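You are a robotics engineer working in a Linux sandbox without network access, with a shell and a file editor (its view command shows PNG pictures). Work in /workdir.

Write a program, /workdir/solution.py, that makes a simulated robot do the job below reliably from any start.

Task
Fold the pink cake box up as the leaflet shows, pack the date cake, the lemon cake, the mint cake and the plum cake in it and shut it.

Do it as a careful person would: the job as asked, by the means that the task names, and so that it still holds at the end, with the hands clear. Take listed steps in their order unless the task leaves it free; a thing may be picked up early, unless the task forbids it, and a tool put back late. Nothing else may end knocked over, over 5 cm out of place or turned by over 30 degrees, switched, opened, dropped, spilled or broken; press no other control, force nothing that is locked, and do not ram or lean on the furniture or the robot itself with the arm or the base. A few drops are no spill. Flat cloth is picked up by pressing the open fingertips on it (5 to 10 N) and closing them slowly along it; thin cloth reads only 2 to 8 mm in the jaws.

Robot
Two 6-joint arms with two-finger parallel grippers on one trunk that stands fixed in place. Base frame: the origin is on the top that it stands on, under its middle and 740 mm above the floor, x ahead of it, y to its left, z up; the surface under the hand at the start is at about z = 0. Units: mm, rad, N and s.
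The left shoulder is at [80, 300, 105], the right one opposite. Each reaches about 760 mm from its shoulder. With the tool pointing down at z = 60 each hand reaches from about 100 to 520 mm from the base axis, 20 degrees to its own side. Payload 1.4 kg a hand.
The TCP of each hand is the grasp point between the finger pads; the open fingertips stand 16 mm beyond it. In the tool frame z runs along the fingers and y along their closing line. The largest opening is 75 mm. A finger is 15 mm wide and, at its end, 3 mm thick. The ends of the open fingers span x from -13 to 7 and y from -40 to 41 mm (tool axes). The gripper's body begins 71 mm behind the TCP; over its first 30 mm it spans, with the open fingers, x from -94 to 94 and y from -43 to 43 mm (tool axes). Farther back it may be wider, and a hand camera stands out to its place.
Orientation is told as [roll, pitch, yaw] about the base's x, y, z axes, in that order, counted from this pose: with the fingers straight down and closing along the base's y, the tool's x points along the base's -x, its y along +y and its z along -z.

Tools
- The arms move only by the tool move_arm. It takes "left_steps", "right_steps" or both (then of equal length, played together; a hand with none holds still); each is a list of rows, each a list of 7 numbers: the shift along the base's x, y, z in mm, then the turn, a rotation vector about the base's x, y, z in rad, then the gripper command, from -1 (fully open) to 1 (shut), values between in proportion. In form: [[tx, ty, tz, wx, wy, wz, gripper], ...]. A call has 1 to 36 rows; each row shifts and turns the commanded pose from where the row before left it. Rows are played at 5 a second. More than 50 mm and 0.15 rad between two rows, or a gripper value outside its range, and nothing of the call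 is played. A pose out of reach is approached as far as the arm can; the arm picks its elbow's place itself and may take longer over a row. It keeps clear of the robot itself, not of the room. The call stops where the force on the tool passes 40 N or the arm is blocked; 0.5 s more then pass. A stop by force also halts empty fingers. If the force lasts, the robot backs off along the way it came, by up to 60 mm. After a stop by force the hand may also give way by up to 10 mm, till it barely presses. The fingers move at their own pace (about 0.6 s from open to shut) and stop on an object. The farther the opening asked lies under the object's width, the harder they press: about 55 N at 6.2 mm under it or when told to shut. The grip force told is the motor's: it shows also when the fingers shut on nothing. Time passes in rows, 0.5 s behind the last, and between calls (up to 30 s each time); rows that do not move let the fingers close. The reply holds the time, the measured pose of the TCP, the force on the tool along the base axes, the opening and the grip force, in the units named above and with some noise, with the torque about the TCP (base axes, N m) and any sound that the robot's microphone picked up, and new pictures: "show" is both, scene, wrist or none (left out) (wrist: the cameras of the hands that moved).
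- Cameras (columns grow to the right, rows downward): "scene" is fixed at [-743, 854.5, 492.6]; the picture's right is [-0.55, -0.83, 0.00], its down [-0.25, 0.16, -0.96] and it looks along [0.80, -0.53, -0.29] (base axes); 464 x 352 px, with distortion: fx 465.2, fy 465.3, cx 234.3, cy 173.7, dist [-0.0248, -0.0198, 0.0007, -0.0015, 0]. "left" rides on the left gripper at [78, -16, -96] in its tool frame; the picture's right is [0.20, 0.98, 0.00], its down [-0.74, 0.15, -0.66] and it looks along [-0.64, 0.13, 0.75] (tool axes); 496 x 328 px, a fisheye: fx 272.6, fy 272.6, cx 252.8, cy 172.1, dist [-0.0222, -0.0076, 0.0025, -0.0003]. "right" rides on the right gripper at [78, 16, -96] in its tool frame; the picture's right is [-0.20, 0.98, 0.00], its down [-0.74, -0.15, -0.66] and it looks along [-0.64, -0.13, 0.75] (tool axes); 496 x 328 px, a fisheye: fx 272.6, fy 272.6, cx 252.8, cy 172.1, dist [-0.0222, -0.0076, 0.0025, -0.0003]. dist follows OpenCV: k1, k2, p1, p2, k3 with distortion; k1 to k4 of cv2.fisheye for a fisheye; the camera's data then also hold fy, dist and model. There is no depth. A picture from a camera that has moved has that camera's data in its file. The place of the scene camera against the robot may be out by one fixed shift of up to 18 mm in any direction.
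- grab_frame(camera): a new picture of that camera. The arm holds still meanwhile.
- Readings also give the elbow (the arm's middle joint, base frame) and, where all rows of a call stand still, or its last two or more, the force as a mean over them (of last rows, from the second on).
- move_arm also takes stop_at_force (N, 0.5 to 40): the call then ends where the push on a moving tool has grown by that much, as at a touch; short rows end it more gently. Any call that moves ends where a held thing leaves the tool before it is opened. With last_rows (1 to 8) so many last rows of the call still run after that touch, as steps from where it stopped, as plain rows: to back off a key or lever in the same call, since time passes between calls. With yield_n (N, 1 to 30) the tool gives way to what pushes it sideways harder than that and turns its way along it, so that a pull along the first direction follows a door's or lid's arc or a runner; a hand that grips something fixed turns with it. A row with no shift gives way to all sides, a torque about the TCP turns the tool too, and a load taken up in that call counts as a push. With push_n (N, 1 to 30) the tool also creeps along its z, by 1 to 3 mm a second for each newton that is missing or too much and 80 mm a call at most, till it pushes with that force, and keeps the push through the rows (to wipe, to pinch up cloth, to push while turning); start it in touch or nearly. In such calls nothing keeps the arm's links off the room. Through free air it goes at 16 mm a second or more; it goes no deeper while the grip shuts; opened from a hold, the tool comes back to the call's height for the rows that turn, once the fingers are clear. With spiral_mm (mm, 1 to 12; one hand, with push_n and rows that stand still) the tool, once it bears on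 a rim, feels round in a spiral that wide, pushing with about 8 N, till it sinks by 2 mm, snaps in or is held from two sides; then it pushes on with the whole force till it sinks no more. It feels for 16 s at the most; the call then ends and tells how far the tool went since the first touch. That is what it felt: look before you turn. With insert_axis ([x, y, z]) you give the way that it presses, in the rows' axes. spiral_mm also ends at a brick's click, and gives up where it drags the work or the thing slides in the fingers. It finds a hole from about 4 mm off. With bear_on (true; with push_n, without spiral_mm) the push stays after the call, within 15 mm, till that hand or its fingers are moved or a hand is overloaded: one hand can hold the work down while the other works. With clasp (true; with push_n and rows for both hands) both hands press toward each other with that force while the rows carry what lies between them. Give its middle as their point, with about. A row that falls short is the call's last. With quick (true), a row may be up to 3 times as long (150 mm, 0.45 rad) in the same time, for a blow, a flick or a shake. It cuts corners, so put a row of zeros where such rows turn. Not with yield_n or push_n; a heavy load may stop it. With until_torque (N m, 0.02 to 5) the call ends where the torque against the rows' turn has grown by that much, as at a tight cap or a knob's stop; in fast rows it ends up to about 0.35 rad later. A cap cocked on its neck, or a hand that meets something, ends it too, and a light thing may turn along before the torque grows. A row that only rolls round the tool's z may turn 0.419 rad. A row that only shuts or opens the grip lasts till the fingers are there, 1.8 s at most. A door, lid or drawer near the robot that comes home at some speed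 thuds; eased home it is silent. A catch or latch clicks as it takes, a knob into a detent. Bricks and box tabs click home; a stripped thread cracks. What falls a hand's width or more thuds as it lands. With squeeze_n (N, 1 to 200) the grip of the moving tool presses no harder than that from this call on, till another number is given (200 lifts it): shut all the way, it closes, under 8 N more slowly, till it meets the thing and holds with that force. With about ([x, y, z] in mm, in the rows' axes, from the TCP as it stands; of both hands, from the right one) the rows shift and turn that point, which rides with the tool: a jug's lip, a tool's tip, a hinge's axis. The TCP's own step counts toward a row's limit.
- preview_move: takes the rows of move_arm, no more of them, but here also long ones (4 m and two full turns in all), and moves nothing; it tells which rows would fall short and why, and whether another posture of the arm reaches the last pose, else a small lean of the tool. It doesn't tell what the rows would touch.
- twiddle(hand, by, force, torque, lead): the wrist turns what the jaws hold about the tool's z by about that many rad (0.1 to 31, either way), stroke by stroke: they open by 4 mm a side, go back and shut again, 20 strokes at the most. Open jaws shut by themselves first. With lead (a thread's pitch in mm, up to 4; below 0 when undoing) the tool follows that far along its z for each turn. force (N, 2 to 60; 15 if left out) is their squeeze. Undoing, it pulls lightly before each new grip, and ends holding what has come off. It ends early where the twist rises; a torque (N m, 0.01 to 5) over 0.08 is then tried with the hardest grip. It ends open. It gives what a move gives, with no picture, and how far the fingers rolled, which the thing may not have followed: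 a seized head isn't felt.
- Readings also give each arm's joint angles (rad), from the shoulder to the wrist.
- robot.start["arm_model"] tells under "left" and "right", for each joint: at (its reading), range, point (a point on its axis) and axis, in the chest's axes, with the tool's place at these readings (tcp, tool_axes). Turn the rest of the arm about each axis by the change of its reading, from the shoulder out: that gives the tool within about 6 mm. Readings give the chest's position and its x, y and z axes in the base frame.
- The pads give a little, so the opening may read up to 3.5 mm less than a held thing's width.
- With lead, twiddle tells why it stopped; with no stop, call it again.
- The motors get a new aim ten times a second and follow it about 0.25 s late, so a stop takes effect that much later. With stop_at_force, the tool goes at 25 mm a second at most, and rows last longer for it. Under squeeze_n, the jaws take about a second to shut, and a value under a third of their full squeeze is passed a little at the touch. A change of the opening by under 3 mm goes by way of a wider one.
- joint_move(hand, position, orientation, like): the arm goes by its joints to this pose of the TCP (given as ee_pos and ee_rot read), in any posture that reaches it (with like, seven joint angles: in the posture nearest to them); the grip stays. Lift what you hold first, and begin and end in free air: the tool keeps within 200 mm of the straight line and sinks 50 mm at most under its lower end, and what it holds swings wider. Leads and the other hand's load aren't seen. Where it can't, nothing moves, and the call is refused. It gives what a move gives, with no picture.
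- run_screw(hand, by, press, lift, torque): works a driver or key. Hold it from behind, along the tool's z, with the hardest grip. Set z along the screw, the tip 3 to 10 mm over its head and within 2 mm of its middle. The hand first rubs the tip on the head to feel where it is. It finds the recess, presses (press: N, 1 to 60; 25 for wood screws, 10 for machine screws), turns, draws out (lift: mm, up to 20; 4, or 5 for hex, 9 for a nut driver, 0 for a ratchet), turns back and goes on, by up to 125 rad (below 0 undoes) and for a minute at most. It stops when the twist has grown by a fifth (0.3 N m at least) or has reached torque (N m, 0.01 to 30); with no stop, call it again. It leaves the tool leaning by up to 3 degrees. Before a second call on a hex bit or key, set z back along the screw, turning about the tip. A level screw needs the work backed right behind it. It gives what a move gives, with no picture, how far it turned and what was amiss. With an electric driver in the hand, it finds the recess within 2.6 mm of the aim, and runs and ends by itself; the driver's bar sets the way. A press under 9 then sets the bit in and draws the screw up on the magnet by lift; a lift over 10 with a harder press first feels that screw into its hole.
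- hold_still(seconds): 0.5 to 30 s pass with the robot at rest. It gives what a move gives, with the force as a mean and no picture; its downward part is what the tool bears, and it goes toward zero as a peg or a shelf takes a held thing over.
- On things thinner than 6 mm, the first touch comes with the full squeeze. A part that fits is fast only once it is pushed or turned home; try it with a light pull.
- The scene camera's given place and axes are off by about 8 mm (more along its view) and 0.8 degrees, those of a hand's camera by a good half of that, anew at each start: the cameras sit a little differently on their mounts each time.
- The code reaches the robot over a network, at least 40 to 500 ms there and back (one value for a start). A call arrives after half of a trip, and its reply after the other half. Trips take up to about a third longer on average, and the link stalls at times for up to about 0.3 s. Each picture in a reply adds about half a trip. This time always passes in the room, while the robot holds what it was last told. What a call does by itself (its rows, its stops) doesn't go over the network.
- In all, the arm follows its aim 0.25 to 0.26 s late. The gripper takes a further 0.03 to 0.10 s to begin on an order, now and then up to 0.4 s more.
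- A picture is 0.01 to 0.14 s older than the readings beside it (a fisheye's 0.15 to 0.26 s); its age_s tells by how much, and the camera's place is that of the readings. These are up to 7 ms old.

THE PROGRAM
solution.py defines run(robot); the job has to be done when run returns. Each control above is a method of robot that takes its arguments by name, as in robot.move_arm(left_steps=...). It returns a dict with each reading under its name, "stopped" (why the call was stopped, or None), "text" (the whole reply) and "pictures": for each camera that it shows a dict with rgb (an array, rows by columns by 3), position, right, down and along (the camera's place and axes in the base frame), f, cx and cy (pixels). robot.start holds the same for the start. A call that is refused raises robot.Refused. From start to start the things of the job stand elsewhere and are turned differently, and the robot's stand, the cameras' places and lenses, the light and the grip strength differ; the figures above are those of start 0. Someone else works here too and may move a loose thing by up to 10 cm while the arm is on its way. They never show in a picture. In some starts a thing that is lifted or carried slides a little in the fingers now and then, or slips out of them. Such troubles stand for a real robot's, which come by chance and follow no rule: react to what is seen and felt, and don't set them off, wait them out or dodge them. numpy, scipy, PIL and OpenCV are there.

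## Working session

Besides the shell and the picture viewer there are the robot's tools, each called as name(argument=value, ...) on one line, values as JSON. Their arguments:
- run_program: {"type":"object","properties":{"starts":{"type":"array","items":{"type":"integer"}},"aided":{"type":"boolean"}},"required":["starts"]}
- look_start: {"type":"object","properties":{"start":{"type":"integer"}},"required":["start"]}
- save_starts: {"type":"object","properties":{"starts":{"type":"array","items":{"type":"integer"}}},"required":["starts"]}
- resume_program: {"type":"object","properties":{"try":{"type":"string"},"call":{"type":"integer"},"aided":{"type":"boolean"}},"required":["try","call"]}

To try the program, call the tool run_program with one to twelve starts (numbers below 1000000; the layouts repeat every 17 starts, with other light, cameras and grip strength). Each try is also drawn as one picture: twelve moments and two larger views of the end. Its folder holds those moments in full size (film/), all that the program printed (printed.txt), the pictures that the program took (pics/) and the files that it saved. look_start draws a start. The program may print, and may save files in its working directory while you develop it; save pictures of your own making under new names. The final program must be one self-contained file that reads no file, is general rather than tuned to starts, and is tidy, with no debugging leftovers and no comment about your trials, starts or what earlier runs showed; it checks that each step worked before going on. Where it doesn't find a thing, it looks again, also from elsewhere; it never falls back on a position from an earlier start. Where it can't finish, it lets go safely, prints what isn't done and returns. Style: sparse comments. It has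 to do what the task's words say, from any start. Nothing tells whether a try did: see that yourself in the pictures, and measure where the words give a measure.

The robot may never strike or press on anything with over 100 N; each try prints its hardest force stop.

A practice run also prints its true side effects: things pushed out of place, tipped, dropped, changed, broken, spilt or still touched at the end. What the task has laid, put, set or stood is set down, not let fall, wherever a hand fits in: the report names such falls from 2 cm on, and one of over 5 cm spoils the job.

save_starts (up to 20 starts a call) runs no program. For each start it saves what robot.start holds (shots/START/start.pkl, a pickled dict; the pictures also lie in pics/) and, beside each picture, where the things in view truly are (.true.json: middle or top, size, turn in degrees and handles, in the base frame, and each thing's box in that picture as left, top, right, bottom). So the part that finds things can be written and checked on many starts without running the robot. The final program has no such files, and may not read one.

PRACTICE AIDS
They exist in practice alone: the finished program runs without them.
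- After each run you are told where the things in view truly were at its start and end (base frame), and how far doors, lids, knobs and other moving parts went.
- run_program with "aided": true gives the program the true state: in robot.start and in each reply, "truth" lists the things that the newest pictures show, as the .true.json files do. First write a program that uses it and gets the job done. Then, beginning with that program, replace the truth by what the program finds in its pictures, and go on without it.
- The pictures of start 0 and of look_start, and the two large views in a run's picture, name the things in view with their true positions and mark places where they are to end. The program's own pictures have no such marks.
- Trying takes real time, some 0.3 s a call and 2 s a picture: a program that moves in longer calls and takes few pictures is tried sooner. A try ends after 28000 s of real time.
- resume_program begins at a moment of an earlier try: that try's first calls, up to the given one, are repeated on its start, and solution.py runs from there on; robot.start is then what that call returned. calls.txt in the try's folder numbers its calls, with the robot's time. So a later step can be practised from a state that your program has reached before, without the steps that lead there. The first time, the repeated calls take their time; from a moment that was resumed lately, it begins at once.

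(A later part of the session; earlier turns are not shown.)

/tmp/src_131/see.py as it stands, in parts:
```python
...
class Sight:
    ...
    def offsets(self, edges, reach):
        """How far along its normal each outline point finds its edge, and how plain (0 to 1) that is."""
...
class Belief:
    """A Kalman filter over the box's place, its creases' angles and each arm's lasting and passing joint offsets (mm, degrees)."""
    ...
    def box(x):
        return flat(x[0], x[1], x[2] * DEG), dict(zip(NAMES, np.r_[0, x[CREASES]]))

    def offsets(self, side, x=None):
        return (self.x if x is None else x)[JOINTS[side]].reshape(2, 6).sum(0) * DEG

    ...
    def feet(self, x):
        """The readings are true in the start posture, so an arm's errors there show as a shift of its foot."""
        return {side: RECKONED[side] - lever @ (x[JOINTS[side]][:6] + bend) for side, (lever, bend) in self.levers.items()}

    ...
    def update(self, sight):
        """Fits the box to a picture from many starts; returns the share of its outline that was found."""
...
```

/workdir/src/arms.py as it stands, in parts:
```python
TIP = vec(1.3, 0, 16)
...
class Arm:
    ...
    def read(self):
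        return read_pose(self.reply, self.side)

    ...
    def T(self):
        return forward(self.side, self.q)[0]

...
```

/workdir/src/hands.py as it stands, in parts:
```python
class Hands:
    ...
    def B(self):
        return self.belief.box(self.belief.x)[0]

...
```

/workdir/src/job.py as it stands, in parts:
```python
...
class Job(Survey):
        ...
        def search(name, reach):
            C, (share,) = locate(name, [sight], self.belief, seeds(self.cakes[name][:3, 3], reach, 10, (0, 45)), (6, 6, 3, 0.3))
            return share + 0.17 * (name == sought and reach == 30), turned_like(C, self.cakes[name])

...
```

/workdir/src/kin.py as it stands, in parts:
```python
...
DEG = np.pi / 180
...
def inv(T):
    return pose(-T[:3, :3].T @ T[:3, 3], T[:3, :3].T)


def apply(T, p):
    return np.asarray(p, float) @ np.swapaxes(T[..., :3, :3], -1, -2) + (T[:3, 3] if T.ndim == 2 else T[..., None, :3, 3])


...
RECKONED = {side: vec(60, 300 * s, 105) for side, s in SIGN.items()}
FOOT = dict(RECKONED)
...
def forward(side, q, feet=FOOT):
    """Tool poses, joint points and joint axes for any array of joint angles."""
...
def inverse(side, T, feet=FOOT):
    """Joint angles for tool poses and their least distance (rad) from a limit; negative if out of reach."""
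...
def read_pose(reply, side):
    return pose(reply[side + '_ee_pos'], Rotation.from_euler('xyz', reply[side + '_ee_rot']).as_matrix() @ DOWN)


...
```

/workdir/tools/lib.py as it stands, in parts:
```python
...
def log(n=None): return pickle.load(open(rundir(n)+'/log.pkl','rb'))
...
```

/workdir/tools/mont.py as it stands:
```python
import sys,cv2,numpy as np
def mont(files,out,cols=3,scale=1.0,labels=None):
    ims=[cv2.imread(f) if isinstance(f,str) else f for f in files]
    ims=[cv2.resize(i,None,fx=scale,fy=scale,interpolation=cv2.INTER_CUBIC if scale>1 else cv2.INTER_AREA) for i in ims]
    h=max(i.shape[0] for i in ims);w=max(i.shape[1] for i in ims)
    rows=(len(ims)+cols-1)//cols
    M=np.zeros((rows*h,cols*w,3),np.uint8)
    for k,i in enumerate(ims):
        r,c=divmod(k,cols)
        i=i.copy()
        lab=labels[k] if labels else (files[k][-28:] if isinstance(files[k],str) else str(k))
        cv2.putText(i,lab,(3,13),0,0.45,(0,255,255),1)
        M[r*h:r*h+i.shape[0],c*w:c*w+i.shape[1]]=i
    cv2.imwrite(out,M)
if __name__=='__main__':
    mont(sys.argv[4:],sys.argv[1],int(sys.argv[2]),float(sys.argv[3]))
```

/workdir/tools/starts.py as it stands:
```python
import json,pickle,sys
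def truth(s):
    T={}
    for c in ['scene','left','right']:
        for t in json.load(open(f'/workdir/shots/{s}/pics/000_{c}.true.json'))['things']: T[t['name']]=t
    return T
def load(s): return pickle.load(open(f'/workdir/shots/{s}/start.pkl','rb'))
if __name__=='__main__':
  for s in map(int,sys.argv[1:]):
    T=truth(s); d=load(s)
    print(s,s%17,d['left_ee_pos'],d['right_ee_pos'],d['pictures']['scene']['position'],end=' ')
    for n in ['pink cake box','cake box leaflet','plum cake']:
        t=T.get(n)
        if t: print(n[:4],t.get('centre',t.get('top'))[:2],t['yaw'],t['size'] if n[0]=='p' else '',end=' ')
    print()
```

View /workdir/view/a.png

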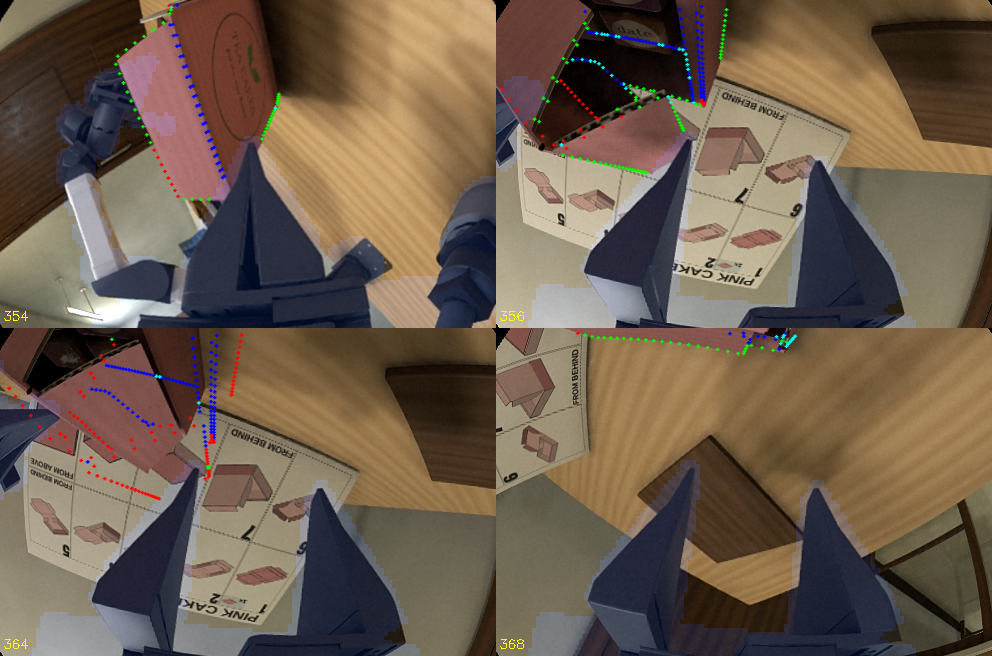

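```bash
cd /workdir && cat src/hands.py
```

```text
class Hands:
    """Both arms at the table: getting about, holding the box down and sliding it to where a task can be done."""

    def __init__(self, robot):
        self.robot, self.rng = robot, np.random.default_rng(0)
        self.belief = Belief({side: inverse(side, read_pose(robot.start, side), RECKONED)[0] for side in SIGN})
        self.arms = {side: Arm(robot, side, self.belief) for side in SIGN}
        for side, arm in self.arms.items():
            arm.other = self.arms[OTHER[side]]
        self.room = self.holding = None
        self.setbacks = 0

    @property
    def B(self):
        return self.belief.box(self.belief.x)[0]

    @property
    def angles(self):
        return self.belief.box(self.belief.x)[1]

    def sight(self, arm, q, view=None):
        balls = np.vstack([np.c_[spheres(arm.other.side, arm.other.q, arm.other.opening), RADII], STAND_BALLS])
        balls[:, :3] = apply(inv(forward(arm.side, q + self.belief.offsets(arm.side))[0] @ arm.seat), balls[:, :3])
        return Sight(view or arm.view, arm.side, q, arm.seat, arm.opening, balls)

    def snap(self, arm):
        time.sleep(0.5)
        arm.view = View(arm.heard(self.robot.grab_frame(camera=arm.side))['pictures'][arm.side])
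        return self.sight(arm, arm.bent(arm.view.T @ inv(arm.mount)))

    def outlooks(self, arm, target, heights=(65, 190)):
        """Free postures in which the hand's camera sees the target past the fingers, the nearest first."""
        spots = self.rng.uniform((-280, -280, heights[0]), (280, 280, heights[1]), (150, 40, 3)) + target * (1, 1, 0)
        T = np.concatenate([pointing(arm.side, p, *self.rng.uniform((-20, -30, -105), (45, 30, 105))) for p in spots])
        q, reach = inverse(arm.side, T)
        C = T @ arm.seat
        u, v = arm.view.pixels(dot(np.swapaxes(C[:, :3, :3], 1, 2), (target - C[:, :3, 3])[:, None])).T
        q = q[(reach > 0.1) & (np.abs(u / arm.view.w - 0.5) < 0.3) & (np.abs(v / arm.view.h - 0.25) < 0.13)]
        q = q[self.clearance(arm.side, q, arm.opening) > 25]
        return q[np.argsort(norm((q - arm.q) * JOINT_SWEEP))]

    def look_at(self, arm, target, heights=(65, 190)):
        """Brings a camera over a point, with no panel in between."""
        q = self.outlooks(arm, target, heights)[:150]
        if not len(q):
            raise Trouble(f'the {arm.side} hand finds no place to look from')
        rays = (forward(arm.side, q)[0] @ arm.seat)[:, :3, 3] - target
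        line = apply(inv(self.B), target + np.linspace(0.1, 1, 25)[:, None, None] * rays)
        hidden = from_panels(line, self.angles, raised_panels(self.angles)).min(0) < 12
        cost = 500 * hidden + 2 * norm(rays[:, :2]) + norm(rays) + norm((q - arm.q) * JOINT_SWEEP) / 3
        self.travel(arm, q[cost.argmin()], WIDE)

    def see(self, arm, *names):
        """Looks until the box's place and the named creases are known; returns whether the hand had to move for it."""
        for attempt in range(6):
            sight = self.snap(arm)
            if self.belief.update(sight) < FOUND:
                self.belief.stir(min(6 * 2.5 ** attempt, 40), creases=3 * attempt)
                if attempt:
                    places = seeds(self.B[:3, 3], 140, 20, heading(self.B) / DEG + np.arange(-36, 37, 12))
                    self.belief.suspect(locate('box', [sight], self.belief, places, (15, 15, 0, 0.1))[0])
            elif self.belief.haze(sight, names) < 1 + attempt / 3:
                self.belief.suspects.clear()
                return attempt > 0
            name = max(names, key=self.belief.doubt, default='base')
            postures = self.outlooks(arm, apply(self.B @ panel_frames(self.angles)[name], vec(*np.mean(PANELS[name][3], 0), 0)))[:30]
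            if len(postures):
                cost = [self.belief.promise(self.sight(arm, q - self.belief.offsets(arm.side)), names) for q in postures]
                self.travel(arm, postures[np.argmin(cost + norm((postures - arm.q) * JOINT_SWEEP) / 1500)], arm.at['opening'])
        raise Trouble('the box is not seen plainly')

    def gaps(self, side, q, opening, avoid=None):
        P, other = spheres(side, q, opening), self.arms[OTHER[side]]
        P[..., :FINGERS, 2] -= 10 * self.arms[side].laden
        avoid = spheres(other.side, other.q, other.opening) if avoid is None else avoid
        box = (from_panels(apply(inv(self.B), P), self.angles, raised_panels(self.angles)) - RADII).min(-1)
        tucked = norm((P[..., :-10, :] - FOOT[side])[..., :2]).min(-1) - 20
        return np.stack([*self.room.gaps(P), np.minimum(box + 5, 99), tucked, between_arms(P, avoid)], -1)

    def clearance(self, side, q, opening, avoid=None):
        return self.gaps(side, q, opening, avoid).min(-1)

    def travel(self, arm, goal, opening):
        def gaps(q):
            return np.concatenate([self.gaps(arm.side, q, max(opening, arm.opening)), *(norm((q - bar) * JOINT_SWEEP)[..., None] / 6 for bar in barred)], -1)

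        barred, press = [], Way(points=[arm.other.at])
        for attempt in range(5):
            route, lack = find_route(gaps, arm.q, goal, self.rng)
            try:
                if lack < 6 + 3 * attempt:
                    return arm.swing(route[1:], opening)
            except (Barred, Blocked) as error:
                if isinstance(error, Barred):
                    arm.regain()
                elif self.holding is arm.other:
                    arm.other.follow(press)
                if norm((goal - arm.q) * JOINT_SWEEP) < 30:
                    return
                barred.append(arm.q)
                with suppress(Barred, Blocked):
                    arm.swing([route[from_segment(arm.q, route[:-1], route[1:]).argmin()]], opening)
        raise Trouble(f'the {arm.side} arm finds no free route')

    def approach(self, arm, way):
        w = way.points[0]
        q = inverse(arm.side, tool_pose(w))[0]
        if norm((q - arm.q) * JOINT_SWEEP) > 20:
            self.travel(arm, q, 0 if w['shut'] else w['opening'])

    def park(self, arm, avoid=None):
        spots = [FOOT[arm.side] + (r * np.cos(az), r * np.sin(az), z) for az in np.arange(-2.2, 2.3, 0.2) for r in (170, 240, 330) for z in (-15, 30)]
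        q, reach = inverse(arm.side, np.concatenate([pointing(arm.side, np.array(spots), 10, 0, roll) for roll in (0, 80, -80)]))
        q = q[reach > 0.05]
        worth = 20 * np.minimum(self.clearance(arm.side, q, arm.opening, avoid), 45) - norm((q - arm.q) * JOINT_SWEEP)
        self.travel(arm, q[worth.argmax()], arm.at['opening'])

    def clear_for(self, side, way):
        """Takes the other arm out of the way."""
        arm = self.arms[OTHER[side]]
        q = np.vstack([inverse(side, way.keys().poses())[0], self.arms[side].q])
        avoid = spheres(side, np.vstack([q, (q[0] + q[-1]) / 2]), WIDE)
        if between_arms(spheres(arm.side, arm.q, arm.opening), avoid) < 40:
            self.park(arm, avoid)

    def retreat(self, arm, opening, height=63):
        """Takes the load off a hand and draws it up, slanting away from whatever is near."""
        tip, start = arm.tip(arm.at['finger']), Way(points=[arm.at])
        slants = [slant + more * Z for more in (0, 45) for slant in (0 * Z, *(20 * ring(8)), *(45 * ring(8)))]
        ways = [start[:].to(force=0.7 * arm.at['force'] * Z).to().to(opening=opening, shut=False).to(tip + slant + max(height - tip[2], 10) * Z, speed=30)[1:] for slant in slants]
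        q, reach = inverse(arm.side, np.array([way.poses()[-1] for way in ways]))
        worth = np.minimum(np.minimum(self.clearance(arm.side, q, opening), 200 * reach), 25) - norm(np.array(slants)) / 5
        for k in np.argsort(-worth)[:4]:
            try:
                return arm.follow(ways[k])
            except Trouble:
                ways = [way[-1:] for way in ways]

    def insist(self, arm, way, **options):
        """Follows a way to its end, although both arms are stopped by card that yields in the jaws or by a press that reads too hard."""
        press = Way(points=[arm.other.at])
        for _ in range(8):
            try:
                return arm.follow(way, **options)
            except Slip:
                way = arm.rest
            except Overload:
                if max(norm(w['force']) for w in way.points) < 20:
                    raise
                way = Way(points=[dict(w, force=0.7 * w['force']) for w in arm.rest.points])
            if self.holding:
                arm.other.follow(press)

    def let_go(self):
        if self.holding:
            arm, self.holding = self.holding, None
            self.retreat(arm, 0)

    def hold(self, arm, T, press):
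        tip = apply(T, TIP)
        way = Way(T[:3, :3]).to(tip + 60 * Z).to(tip + 8 * Z).to(tip, -2 * Z).to(force=press * Z).to(force=self.B[:3, :3] @ press)
        self.clear_for(arm.side, way)
        self.approach(arm, way)
        self.holding = arm
        try:
            arm.follow(way)
        except Barred:
            if arm.force[2] > 0.8 * press[2]:
                raise

    def arrive(self, arm, way):
        """Goes to where a way in the box's frame begins and looks; returns whether the box still lies where it did."""
        B = self.B
        self.approach(arm, way.placed(B))
        self.belief.stir(3)
        strayed = self.see(arm)
        if apart(B, self.B, 150) < 22:
            if strayed:
                self.approach(arm, way.placed(self.B))
            return True

    def arrange(self, task):
        """A plan for the task; the box is first slid to another place if it cannot be done where it lies."""
        self.let_go()
        for way in task.ways:
            way.cost += self.rng.uniform(0, 2 * min(self.setbacks, 4))
        for attempt in range(5):
            plan = plan_at(self.room, self.B, task)
            if plan.score >= 9 + 4 * min(self.setbacks, 2) - 4 * attempt:
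                return plan
            better = plan_elsewhere(self.room, self.B, task, self.rng, self.angles)
            if better.score > plan.score + 3:
                move = plan_slide(self.room, self.B, better.B, self.angles)
                arm = self.arms[move.side]
                self.clear_for(arm.side, move.way)
                way = move.way.placed(inv(self.B))
                if self.arrive(arm, way):
                    arm.follow(way.placed(self.B))
                    self.belief.stir(9, move.B, 2)
                    self.see(arm)
            elif plan.way:
                return plan
        raise Stuck('no place was found where both hands reach the box')

    def begin(self, task):
        """Brings both hands into place for a task; returns the working arm and the style of its way."""
        for _ in range(4):
            plan = self.arrange(task)
            arm = self.arms[plan.side]
            if plan.hold is None:
                self.clear_for(plan.side, plan.way.placed(self.B))
            else:
                self.hold(arm.other, plan.hold, task.press)
            if self.arrive(arm, plan.way):
                return arm, plan.way.style
        raise Trouble('the box does not stay in place')
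```

```bash
cd /workdir && ls -d runs/12[6-9]_* runs/13[01]_* | tr '\n' ' '; for d in runs/131_* runs/130_*; do echo == $d; sed -n '/DONE restore/,$p' $d/printed.txt | grep -E "ins |plan|TROUBLE|again|stopped" | cut -c1-140 | head -14; done
```

```text
runs/126_start15 runs/126_start16 runs/126_start32 runs/126_start33 runs/126_start49 runs/126_start50 runs/127_start34 runs/127_start36 runs/127_start37 runs/127_start39 runs/127_start41 runs/127_start42 runs/127_start44 runs/127_start45 runs/127_start48 runs/127_start55 runs/127_start66 runs/127_start84 runs/128_start41 runs/129_start41 runs/130_start41 runs/131_start170 runs/131_start171 runs/131_start172 runs/131_start174 runs/131_start176 runs/131_start177 runs/131_start179 runs/131_start180 runs/131_start182 runs/131_start183 runs/131_start185 runs/131_start186 == runs/131_start170
  plan logged 11s (345,62,17) right 20 (40, 38) 50 16 (33, 0, -45)
   #543 ins (349,59,18) back 88 lid 68 tuck 88 miss [ 4. -0. -5.] F [-3. -0. -2.] o50
   #545 ins (338,56,19) back 88? lid 85 tuck 96 miss [4. 1. 4.] F [ 3. -2. -2.] o34
   #548 ins (338,56,19) back 88 lid 94 tuck 86 miss [ 2. -0. -5.] F [-3.  1. -1.] o53
== runs/131_start171
  plan logged 0s (413,66,24) right 0 (52, 52) 90 22 (44, 0, -45)
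   #488 ins (415,64,25) back 88 lid 69 tuck 88 miss [ 2.  3. -6.] F [-3. -0. -1.] o51
   #490 ins (409,62,26) back 87 lid 85 tuck 100 miss [5. 5. 0.] F [ 3. -1. -2.] o36
   #493 ins (409,62,26) back 89 lid 94 tuck 86 miss [ 0.  4. -8.] F [-4.  2.  0.] o53
== runs/131_start172
  plan logged 0s (354,178,41) right 0 (40, 38) 90 24 (33, 0, -45)
   #559 ins (356,180,41) back 89 lid 68 tuck 82 miss [ 0. -2. -0.] F [-2.  0. -2.] o51
   #561 ins (349,172,42) back 87 lid 85 tuck 93 miss [ 3. -1.  4.] F [ 1. -2. -3.] o34
   #564 ins (349,172,42) back 89 lid 93 tuck 87 miss [-3. -2. -1.] F [-0. -0.  1.] o54
== runs/131_start174
  plan logged 0s (357,176,49) right -20 (52, 52) 50 18 (33, 0, -30)
   #499 ins (357,176,48) back 88 lid 68 tuck 77 miss [-0. -0. -2.] F [-2.  1. -1.] o48
   #501 ins (348,166,49) back 88? lid 84 tuck 91 miss [ 3. -2.  5.] F [ 2. -1. -3.] o30
   #504 ins (348,166,49) back 88 lid 94 tuck 86 miss [-4. -1. -1.] F [-1.  0.  0.] o45
== runs/131_start176
  plan logged 0s (391,112,33) right 0 (40, 38) 90 23 (33, 0, -45)
   #503 ins (390,113,33) back 87 lid 73 tuck 86 miss [ 1. -1. -2.] F [ 0.  1. -2.] o49
   #505 ins (382,109,33) back 87? lid 85 tuck 99 miss [4. 0. 2.] F [ 2. -3. -3.] o34
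   #508 ins (382,109,33) back 87 lid 91 tuck 88 miss [-2. -0. -4.] F [-2.  2. -1.] o53
== runs/131_start177
  plan logged 5s (383,43,22) right 0 (40, 38) 90 24 (33, 0, -45)
   #407 ins (384,39,21) back 89 lid 71 tuck 89 miss [ 1. -2. -6.] F [-0. -1. -0.] o50
   #409 ins (380,38,21) back 89? lid 85 tuck 98 miss [ 7. -1.  3.] F [ 1. -0. -3.] o36
   #412 ins (380,38,21) back 88 lid 93 tuck 98? miss [-2. -1. -4.] F [-4.  2.  0.] o53
== runs/131_start179
  plan logged 0s (362,122,34) right 0 (40, 38) 90 24 (33, 0, -45)
   #424 ins (362,121,34) back 90 lid 67 tuck 89 miss [ 3. -1.  0.] F [-2.  1. -1.] o51
   #426 ins (360,120,34) back 87 lid 84 tuck 104 miss [ 7. -1.  2.] F [ 2. -0. -1.] o37
   #429 ins (360,120,35) back 89 lid 92 tuck 104? miss [ 2. -3.  2.] F [-2.  1. -0.] o54
== runs/131_start180
  plan logged 0s (347,267,53) right 0 (52, 52) 90 22 (44, 0, -45)
   #499 ins (345,267,53) back 90 lid 64 tuck 82 miss [ 3.  3. -1.] F [-2.  0. -2.] o59
   #501 ins (344,264,53) back 87 lid 86 tuck 96 miss [ 9.  3. -0.] F [ 1. -0. -2.] o45
   #504 ins (343,264,53) back 88 lid 94 tuck 96? miss [ 3.  3. -2.] F [-3.  3. -1.] o62
== runs/131_start182
  plan logged 0s (377,162,39) right 0 (40, 38) 90 24 (33, 0, -45)
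   #410 ins (379,164,39) back 89 lid 68 tuck 85 miss [3. 0. 1.] F [-3.  1. -2.] o51
   #412 ins (375,160,39) back 89? lid 85 tuck 100 miss [6. 1. 1.] F [ 1. -1. -3.] o37
   #415 ins (375,160,39) back 88 lid 94 tuck 100? miss [-2.  1. -1.] F [-2.  2. -1.] o53
== runs/131_start183
== runs/131_start185
  plan logged 0s (396,66,34) right -20 (52, 52) 50 20 (33, 0, -45)
   #516 ins (395,68,33) back 90 lid 69 tuck 79 miss [ 3. -1.  0.] F [-2.  1. -2.] o48
   #518 ins (385,61,34) back 90? lid 84 tuck 92 miss [3. 0. 5.] F [ 2. -1. -3.] o30
   #521 ins (385,61,34) back 88 lid 93 tuck 86 miss [-4. -2. -1.] F [-4.  1. -0.] o45
== runs/131_start186
  plan logged 4s (348,93,30) right 0 (40, 38) 50 22 (25, 0, -45)
   #475 ins (349,91,30) back 90 lid 66 tuck 93 miss [ 3. -2. -3.] F [-2.  0. -1.] o44
   #477 ins (347,90,31) back 90? lid 84 tuck 106 miss [ 5. -2.  4.] F [-0. -0. -3.] o32
   #480 ins (347,90,31) back 89 lid 92 tuck 88 miss [-4. -3. -3.] F [-4.  1. -1.] o45
== runs/130_start41
```

```bash
cd /workdir && cat > /tmp/c2.py <<'E'
exec(open('/workdir/tools/lib.py').read())
import re
r=int(sys.argv[1])
for s in map(int,sys.argv[2].split(',')):
    txt=open(f'/workdir/runs/{r}_start{s}/printed.txt').read()
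    m=re.search(r'DONE restore board #(\d+)',txt); a=int(m[1]) if m else 0
    print('==',s); B=None; k=0
    for e in log((r,s)):
        if e['n']<=a: continue
        if 'keep' in e and 'post' in e['keep']:
            b=Belief.__new__(Belief); b.__dict__.update(pickle.loads(e['keep']['post'])); FOOT.update(b.feet(b.x)); B,an=b.box(b.x)
            print('  ',e['n'],'seen (%.0f,%.0f)'%(B[0,3],B[1,3]),{n:round(an[n]) for n in ('back','lid','tuck','wing+','wing-')})
        if e['call']=='move_arm' and B is not None:
            h='left' if 'left_steps' in e['kw'] else 'right'; T=read_pose(e,h); rows=np.array(e['kw'][h+'_steps'])
            q=inverse(h,T,RECKONED)[0]; T=forward(h,q+b.offsets(h))[0]
            p=apply(inv(B),apply(T,TIP))
            if p[0]<110 and p[2]<130: print('  ',e['n'],h[0],len(rows),'tip',p.round(),'tilt %.0f'%(np.arccos(-T[2,2])/DEG),'F',(B[:3,:3].T@e[h+'_ft_force']).round(),'o %.0f ask %.0f g %.0f'%(e[h+'_opening'],(1-rows[-1,6])*37.5,e[h+'_grip_force']),'t%.0f'%e['time'],(e['stopped'] or '')[:40]); k+=1
            if k>=int(sys.argv[3]): break
E
python3 /tmp/c2.py 132 351,355 12; python3 /tmp/c2.py 132 342,343,344,346,348,353,354 4
```

```text
== 351
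   354 seen (423,30) {'back': 46, 'lid': 8, 'tuck': 69, 'wing+': 94, 'wing-': 91}
   355 r 30 tip [-6.  3. 95.] tilt 55 F [1. 0. 2.] o 0 ask 0 g 43 t1044 
   356 seen (425,30) {'back': 91, 'lid': 65, 'tuck': 73, 'wing+': 94, 'wing-': 91}
   357 l 11 tip [ 47.   6. 102.] tilt 46 F [ 2. -1.  2.] o 64 ask 64 g 0 t1048 
   358 l 15 tip [45.  7. 81.] tilt 55 F [-1.  2.  5.] o 42 ask 42 g 2 t1052 
   359 l 23 tip [44.  6. 83.] tilt 56 F [1. 2. 5.] o 37 ask 36 g 2 t1057 
   360 l 22 tip [41.  6. 84.] tilt 56 F [-3.  3.  6.] o 34 ask 35 g 3 t1062 
   362 r 2 tip [-9.  1. 88.] tilt 54 F [-1. -1. -0.] o 0 ask 0 g 43 t1066 
   364 seen (425,30) {'back': 91, 'lid': 68, 'tuck': 65, 'wing+': 94, 'wing-': 91}
   365 l 9 tip [104.  62.  98.] tilt 35 F [ 3. -1. -0.] o 61 ask 62 g 0 t1072 
   366 seen (425,30) {'back': 91, 'lid': 68, 'tuck': 65, 'wing+': 94, 'wing-': 91}
   367 l 4 tip [109.  95. 120.] tilt 18 F [-2.  2. -1.] o 61 ask 62 g 0 t1075 
   368 seen (400,22) {'back': 90, 'lid': 75, 'tuck': 74, 'wing+': 94, 'wing-': 91}
   370 l 11 tip [61.  9. 81.] tilt 49 F [ 2. -0.  1.] o 50 ask 51 g 0 t1082 
   371 l 10 tip [60.  7. 79.] tilt 59 F [-3.  2.  4.] o 35 ask 34 g 2 t1085 
   372 l 11 tip [60.  7. 80.] tilt 61 F [-0.  1.  4.] o 32 ask 32 g 2 t1088 
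   373 l 11 tip [55.  9. 73.] tilt 62 F [ 0. -0.  2.] o 24 ask 24 g 1 t1090 
== 355
   456 seen (401,38) {'back': 45, 'lid': 9, 'tuck': 72, 'wing+': 104, 'wing-': 93}
   457 r 33 tip [-6. 11. 95.] tilt 54 F [ 0. -1.  3.] o 0 ask 0 g 42 t1310 
   458 seen (401,38) {'back': 89, 'lid': 66, 'tuck': 72, 'wing+': 104, 'wing-': 93}
   460 seen (400,35) {'back': 90, 'lid': 67, 'tuck': 72, 'wing+': 105, 'wing-': 93}
   462 l 11 tip [ 60.   8. 101.] tilt 48 F [ 2. -1.  2.] o 48 ask 48 g 0 t1321 
   463 l 14 tip [55.  9. 81.] tilt 67 F [-3.  1.  5.] o 33 ask 33 g 3 t1324 
   464 l 21 tip [56.  8. 88.] tilt 60 F [-2.  2. -0.] o 33 ask 25 g 0 t1326 stopped in row 6 (left hand): the held t
   465 r 1 tip [-9.  9. 87.] tilt 53 F [2. 1. 0.] o 0 ask 0 g 42 t1327 
   466 l 16 tip [53. 11. 80.] tilt 71 F [1. 1. 5.] o 34 ask 28 g 3 t1331 
   467 l 20 tip [52. 11. 85.] tilt 76 F [-4.  3.  5.] o 22 ask 21 g 4 t1336 
   469 r 2 tip [-9.  6. 91.] tilt 53 F [-1. -1. -1.] o 0 ask 0 g 41 t1340 
   471 seen (400,35) {'back': 90, 'lid': 68, 'tuck': 65, 'wing+': 105, 'wing-': 93}
   473 seen (385,28) {'back': 89, 'lid': 74, 'tuck': 77, 'wing+': 105, 'wing-': 93}
   475 l 11 tip [62.  8. 84.] tilt 50 F [ 1. -0.  1.] o 45 ask 45 g 0 t1349 
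   476 l 11 tip [58.  6. 79.] tilt 67 F [-2.  2.  5.] o 32 ask 32 g 3 t1352 
   477 l 14 tip [56.  7. 80.] tilt 71 F [-2.  1.  4.] o 28 ask 28 g 3 t1356 
   478 l 14 tip [55. 11. 67.] tilt 73 F [-3.  1.  2.] o 21 ask 21 g 2 t1359 
== 342
   448 seen (384,118) {'back': 42, 'lid': 6, 'tuck': 80, 'wing+': 106, 'wing-': 95}
   449 r 34 tip [-6.  5. 94.] tilt 41 F [0. 0. 2.] o 0 ask 0 g 24 t1352 
   450 seen (380,118) {'back': 91, 'lid': 65, 'tuck': 79, 'wing+': 106, 'wing-': 95}
   451 l 11 tip [ 53.   7. 102.] tilt 47 F [ 2. -1.  1.] o 51 ask 51 g 0 t1356 
   452 l 14 tip [57.  9. 66.] tilt 57 F [-2. -0.  0.] o 36 ask 37 g 0 t1359 
   453 r 2 tip [-12.   2.  63.] tilt 38 F [-0.  0.  5.] o 0 ask 0 g 23 t1360 
== 343
   376 seen (374,-152) {'back': 45, 'lid': 9, 'tuck': 77, 'wing+': 93, 'wing-': 99}
   377 l 33 tip [ -3.   9. 100.] tilt 48 F [1. 1. 3.] o 0 ask 0 g 25 t1011 
   378 seen (370,-150) {'back': 92, 'lid': 66, 'tuck': 72, 'wing+': 93, 'wing-': 99}
   379 r 11 tip [54. -9. 98.] tilt 47 F [ 0. -1.  2.] o 54 ask 54 g 0 t1015 
   380 r 13 tip [54. -8. 68.] tilt 58 F [ 0. -2.  5.] o 37 ask 37 g 0 t1018 
   381 l 2 tip [-8. 12. 70.] tilt 45 F [1. 2. 5.] o 0 ask 0 g 26 t1019 
== 344
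   469 seen (384,200) {'back': 44, 'lid': 9, 'tuck': 72, 'wing+': 96, 'wing-': 104}
   470 r 30 tip [-6.  2. 98.] tilt 40 F [3. 1. 1.] o 0 ask 0 g 37 t1262 
   471 seen (380,201) {'back': 91, 'lid': 65, 'tuck': 77, 'wing+': 96, 'wing-': 104}
   472 l 11 tip [ 53.  10. 104.] tilt 46 F [ 3. -0.  2.] o 51 ask 51 g 0 t1266 
   473 l 15 tip [57. 12. 64.] tilt 57 F [-3.  0.  2.] o 34 ask 34 g 0 t1269 
   474 r 3 tip [-12.   2.  68.] tilt 38 F [-2. -1.  6.] o 0 ask 0 g 37 t1271 
== 346
   376 seen (388,123) {'back': 47, 'lid': 7, 'tuck': 81, 'wing+': 92, 'wing-': 103}
   377 r 30 tip [-4.  2. 97.] tilt 41 F [2. 1. 3.] o 0 ask 0 g 25 t1205 
   378 seen (389,127) {'back': 91, 'lid': 63, 'tuck': 80, 'wing+': 92, 'wing-': 103}
   379 l 11 tip [ 51.   9. 105.] tilt 47 F [-0.  0.  2.] o 50 ask 50 g 1 t1210 
   380 l 15 tip [55. 11. 65.] tilt 57 F [-1.  1.  1.] o 36 ask 37 g 0 t1214 
   381 r 2 tip [-10.  -1.  65.] tilt 38 F [-2.  1.  6.] o 0 ask 0 g 26 t1216 
== 348
   424 seen (360,123) {'back': 44, 'lid': 6, 'tuck': 67, 'wing+': 92, 'wing-': 98}
   425 r 35 tip [-4.  3. 99.] tilt 41 F [1. 1. 2.] o 0 ask 0 g 38 t1187 
   426 seen (359,123) {'back': 92, 'lid': 62, 'tuck': 69, 'wing+': 92, 'wing-': 98}
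   427 l 12 tip [ 56.   8. 110.] tilt 47 F [ 1. -1.  1.] o 48 ask 48 g 0 t1191 
   428 l 16 tip [57.  8. 80.] tilt 67 F [-1.  2.  4.] o 31 ask 30 g 3 t1194 
   429 l 24 tip [54.  8. 80.] tilt 71 F [-2.  2.  5.] o 28 ask 28 g 4 t1200 
== 353
   411 seen (350,-95) {'back': 44, 'lid': 10, 'tuck': 73, 'wing+': 92, 'wing-': 92}
   412 r 20 tip [  5. -76.  97.] tilt 5 F [-1. -1. -1.] o 33 ask 34 g 0 t1104 
   413 seen (353,-101) {'back': 43, 'lid': 10, 'tuck': 73, 'wing+': 93, 'wing-': 92}
   414 r 14 tip [  15. -129.   99.] tilt 11 F [0. 1. 1.] o 33 ask 34 g 0 t1109 
   417 seen (351,-100) {'back': 43, 'lid': 9, 'tuck': 73, 'wing+': 93, 'wing-': 93}
   418 l 35 tip [-8. 12. 93.] tilt 53 F [1. 1. 1.] o 0 ask 0 g 0 t1121 
   419 seen (354,-120) {'back': 91, 'lid': 61, 'tuck': 75, 'wing+': 92, 'wing-': 92}
   421 r 12 tip [ 51.  -8. 115.] tilt 46 F [1. 0. 2.] o 51 ask 50 g 0 t1126 
== 354
   409 seen (373,182) {'back': 46, 'lid': 9, 'tuck': 75, 'wing+': 101, 'wing-': 97}
   410 r 33 tip [ -6.   6. 102.] tilt 55 F [-0. -0.  2.] o 0 ask 0 g 25 t1112 
   411 seen (373,186) {'back': 92, 'lid': 59, 'tuck': 73, 'wing+': 101, 'wing-': 97}
   412 l 12 tip [ 47.   5. 113.] tilt 31 F [ 2. -1.  2.] o 52 ask 51 g 0 t1116 
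   413 l 17 tip [52.  8. 65.] tilt 49 F [-2.  0.  3.] o 34 ask 34 g 0 t1120 
   414 r 3 tip [-6.  6. 68.] tilt 54 F [ 0. -0.  5.] o 0 ask 0 g 25 t1122 
```

```bash
cd /workdir && sed -n '/^class Arm/,$p' src/arms.py
```

```text
class Arm:
    """One soft arm: keeps track of its commanded pose and leads it so that the fingertip goes where it should."""

    def __init__(self, robot, side, belief):
        self.robot, self.side, self.belief, self.reply = robot, side, belief, robot.start
        self.other, self.asked, self.view = None, self.opening, View(robot.start['pictures'][side])
        self.laden, self.clicks = False, 0
        self.seat = self.mount = inv(self.read) @ self.view.T
        self.forget()

    def forget(self):
        self.command, self.lead = self.read, np.zeros(6)
        self.at = waypoint(self.T, self.opening)

    @property
    def read(self):
        return read_pose(self.reply, self.side)

    def reckon(self, T):
        return inverse(self.side, T, RECKONED)[0]

    def bent(self, read):
        """The joint angles at a pose as read, with the bending that the motors do not sense."""
        q = self.reckon(read)
        return q + sag(self.side, q) - UNREAD_GIVE * (self.reckon(self.command) - q)

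    @property
    def q(self):
        return self.bent(self.read) + self.belief.offsets(self.side)

    @property
    def T(self):
        return forward(self.side, self.q)[0]

    @property
    def opening(self):
        return self.reply[self.side + '_opening']

    @property
    def force(self):
        return -vec(*self.reply[self.side + '_ft_force'])

    @property
    def miss(self):
        return self.tip(self.at['finger']) - self.at['p']

    def heard(self, reply):
        self.clicks += reply['text'].count('click')
        return reply

    def wait(self, seconds):
        self.heard(self.robot.hold_still(seconds=seconds))

    def tip(self, finger=0):
        return apply(self.T, TIP + Y * finger * self.opening / 2)

    def follow(self, way, **options):
        fine = []
        for index, w in enumerate(way.points):
            a = dict(waypoint(tool_pose(self.at), self.at['opening'], w['finger']), force=self.at['force'])
            turn = rotvec(w['R'] @ a['R'].T)
            n = int(max(norm(w['p'] - a['p']) / w['speed'], norm(turn) / 0.13, norm(w['force'] - a['force']) / 6,
                        abs(w['opening'] - a['opening']) / 20)) + 1
            s, drop = 0, max(a['p'][2] - w['p'][2], 1e-3)
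            while s < 0.999:
                gentle = max(3.5, 0.5 * (a['p'][2] - s * drop - 10))
                s = min(s + 1 / n, s + gentle / drop, 1)
                fine.append(dict(w, index=index, R=rot(s * turn) @ a['R'], **{k: a[k] + s * (w[k] - a[k]) for k in ('p', 'opening', 'force')}))
            self.at = w
        q = inverse(self.side, np.array([tool_pose(w) for w in fine]))[0]
        J = jacobian(self.side, q, np.array([w['p'] for w in fine]))[..., :3]
        load = dot(J, np.array([w['force'] for w in fine])[:, None]) / STIFFNESS
        try:
            self.play(q, load, [0 if w['shut'] else w['opening'] for w in fine], **options)
        finally:
            self.rest = way[fine[self.reached]['index']:]

    def settle(self):
        """Adds to the force until the fingertip stands where it should; returns what was added."""
        before = self.at['force']
        for _ in range(3):
            if norm(self.miss) < 2.5:
                break
            J = jacobian(self.side, self.q, self.at['p'])[:, :3]
            more = np.linalg.solve(J.T @ (J / STIFFNESS[:, None]), -self.miss)
            self.follow(Way(points=[dict(self.at, force=self.at['force'] + more * min(1, 4 / norm(more)))]))
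        return self.at['force'] - before

    def swing(self, postures, opening, **options):
        """Straight in joint space through the postures."""
        q = [inverse(self.side, tool_pose(self.at))[0], *postures]
        self.at = waypoint(forward(self.side, q[-1])[0], opening)
        self.play(np.array(q[1:]), np.zeros((len(postures), 6)), [opening] * len(postures), **options)
        self.regain()

    def play(self, postures, loads, openings, **options):
        rows, commands, ends = [], [self.command], []
        before, aim = self.q, self.reckon(self.command)
        for q, load, opening in zip(postures, loads, openings):
            self.lead = np.clip(self.lead + (q - before) * 3, -FRICTION_LAG, FRICTION_LAG)
            goal = q - self.belief.offsets(self.side) - sag(self.side, q) + (1 + UNREAD_GIVE) * load + self.lead
            goal = np.clip(goal, Q_LO + 0.01, Q_HI - 0.01)
            goal[1:4] += max(0.42 - goal[2], 0) * vec(-0.5, 1, -0.5)
            if self.laden or abs(opening - self.asked) > 3.3 or opening in (0, WIDE):
                self.asked = 0 if self.laden else opening
            n = 1
            while True:
                chain = [commands[-1], *forward(self.side, np.linspace(aim, goal, n + 1)[1:], RECKONED)[0]]
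                steps = np.array([row_between(A, B) for A, B in zip(chain, chain[1:])])
                excess = max(norm(steps[:, :3]).max() / 46, norm(steps[:, 3:]).max() / 0.147)
                if excess <= 1:
                    break
                n = max(n + 1, int(n * excess))
            rows += [[*map(float, step), float(np.clip(1 - 2 * self.asked / WIDE, -1, 1))] for step in steps]
            commands += chain[1:]
            before, aim, self.reached = q, goal, len(ends)
            ends.append(len(rows))
        for i in range(0, len(rows), 36):
            start = self.read
            self.reply = self.other.reply = self.heard(self.robot.move_arm(**{self.side + '_steps': rows[i:i + 36]}, **options))
            refusal = re.search(r'row (\d+): (the arm would meet[^;]*); short by ([\d.]+) mm', self.reply['text'])
            why = self.reply['stopped']
            if why:
                row = re.search(r'row (\d+)', why)
                self.reached = np.searchsorted(ends, i + int(row[1] if row else 1))
                self.forget()
                self.other.forget()
                raise next((kind for words, kind in STOPS.items() if words in why), Trouble)(f'the {self.side} arm was {why}')
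            if refusal:
                k, force = i + int(refusal[1]), self.at['force']
                self.forget()
                self.command = blend(commands[k], commands[k - 1], min(float(refusal[3]) / (norm(vec(*rows[k - 1][:3])) + 0.1), 1))
                self.at = dict(self.at, force=force)
                raise Barred(f'on the {self.side}, {refusal[2]}')
            self.track(commands[i], commands[min(i + 36, len(rows))], start)

    def track(self, first, last, start):
        """The robot may have dropped a loaded command before the call; the motors' torque tells."""
        wrench = np.r_[self.force, -1000 * vec(*self.reply[self.side + '_moment'])]
        q = self.reckon(self.read)
        felt = forward(self.side, q + jacobian(self.side, q) @ wrench / STIFFNESS, RECKONED)[0][:3, 3]
        dropped = pose(last[:3, 3] - first[:3, 3] + start[:3, 3], last[:3, :3] @ first[:3, :3].T @ start[:3, :3])
        self.command = dropped if norm(felt - last[:3, 3]) > 25 + norm(felt - dropped[:3, 3]) else last

    def regain(self):
        """In free air the readings tell where the command lies."""
        self.command = forward(self.side, self.reckon(self.read) + self.lead, RECKONED)[0]
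```

```bash
cd /workdir && cat src/t3.py; cat src/t1.py; R=132 S=340 N=900 W=170 tools/p.sh | sed -n '/DONE fold_flap tuck/,$p' | head -32; python3 /tmp/c1.py 132 340 433 446; python3 tools/v.py 132 340 393 415 437 441 443 446
```

```text
def main(d):
    d.resume('127_start41', 419)
    d.steps = d.steps[-1:]
    real, calls = Job.tuck_in, []
    def tuck_in(*a):
        calls.append(1)
        if len(calls) == 1: raise Trouble('test')
        if len(calls) == 2: return True
        return real(*a)
    Job.tuck_in = tuck_in
    d.limit = 1450
    d.work()
    print('END all done')

def main(d):
    d.survey()
    print('survey', xyh(d.room.leaflet), xyh(d.room.board), [(t['centre'][:2], t['yaw']) for k, t in d.spy.things.items() if k in ('cake box leaflet', 'cake board')])
    d.work()
    print('END all done')
DONE fold_flap tuck #376 t1048 cpu149 {'tuck': 76, 'bear+': 91, 'wing+': 87, 'bear-': 95, 'wing-': 96}
   #379 see l 0.91 h0.2 (420,22,-20)
  slide (420,22,-20) -> (400,14,-18)
   #381 see l 0.86 h0.2 (406,15,-18)
  plan fold_back 2s (406,15,-18) left z[-0.  -0.6 -0.8] x[-0.  -0.8  0.6] 87 6 
   #384 see l 0.75 h0.2 (409,13,-18)
   #389 see l 0.79 h0.5 (395,9,-17) back 38~2
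 again fold_back back #389 t1094 cpu152 
  plan fold_back 11s (395,9,-17) right 20 (40, 38) 0 -4 hold [30. 50.]
   #393 see r 0.45 h1.8 (395,9,-17)
   #395 see r 0.30 h2.8 (395,9,-17)
   #397 see r 0.49 h6.0 (395,9,-17)
   #399 see r 0.57 h15.3 (395,9,-17)
   #401 see r 0.57 h21.1 (395,9,-17)
   #403 see r 0.47 h27.0 (395,9,-17)
  TROUBLE #404 the box is not seen plainly ['fold_back', 'begin', 'arrive', 'see', 'see']
   #409 see l 0.81 h6.3 (398,17,-17) back 38~25 lid -1~12
   #411 see l 0.84 h0.2 (396,15,-17) back 35~1 lid -1~1
  plan fold_back 11s (396,15,-17) right 20 (40, 38) 0 -4 hold [30. 50.]
   #415 see r 0.50 h1.8 (396,15,-17)
   #417 see r 0.41 h2.9 (396,15,-17)
   #419 see r 0.43 h6.9 (396,15,-17)
   #421 see r 0.52 h15.0 (396,15,-17)
   #423 see r 0.58 h20.8 (396,15,-17)
   #425 see r 0.50 h25.9 (396,15,-17)
  TROUBLE #426 the box is not seen plainly ['fold_back', 'begin', 'arrive', 'see', 'see']
   #431 see l 0.85 h1.1 (399,22,-17) back 33~2 lid -0~5
   #433 see l 0.78 h0.2 (399,22,-16) back 33~1 lid 0~1
  plan fold_back 10s (399,22,-16) right 20 (52, 52) 0 -2 hold [ 5. 50.]
   #437 see r 0.70 h0.3 (391,24,-18)
   #441 see r 0.90 h1.0 (400,26,-17) back 83~3
   #443 see r 0.75 h0.3 (402,25,-16) back 88~1
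434 l 6 cmd [ 133. -139. -109.] tip [415.  64.  66.] tilt 21 F [-4.  2. -2.] q [ 0.44  0.88  0.79  1.5   1.2  -0.1 ] 
435 l 13 cmd [  10.   20. -114.] tip [416.  67.   3.] tilt 21 F [-0. -1. 19.] q [ 0.44  0.87  1.04  1.25  1.21 -0.09] 
436 r 10 cmd [-138.   93.  -41.] tip [109.  69. 106.] tilt 52 F [ 0. -0.  1.] q [1.75 0.42 1.46 1.41 2.47 1.76] 
438 r 29 cmd [258. -44.  68.] tip [361.  24. 172.] tilt 52 F [-2. -1.  0.] q [1.05 0.23 1.5  0.83 2.3  0.78] 
440 r 22 cmd [-205.   51.   -7.] tip [163.  71. 165.] tilt 52 F [ 1. -3. -1.] q [1.61 0.4  1.26 1.51 2.48 1.59] 
442 r 14 cmd [ 60. -59. -48.] tip [216.  15. 111.] tilt 25 F [-1. -0.  1.] q [ 1.36  0.23  1.63  1.07  1.96 -0.42] 
444 l 7 cmd [ -5.   7. 121.] tip [416.  87.  61.] tilt 21 F [ 1. -1. -2.] q [ 0.39  0.83  0.9   1.46  1.2  -0.13] 
445 l 3 cmd [65. 99.  6.] tip [486. 186.  72.] tilt 16 F [4. 0. 1.] q [ 0.2   0.67  1.07  1.21  1.37 -0.22] 
```

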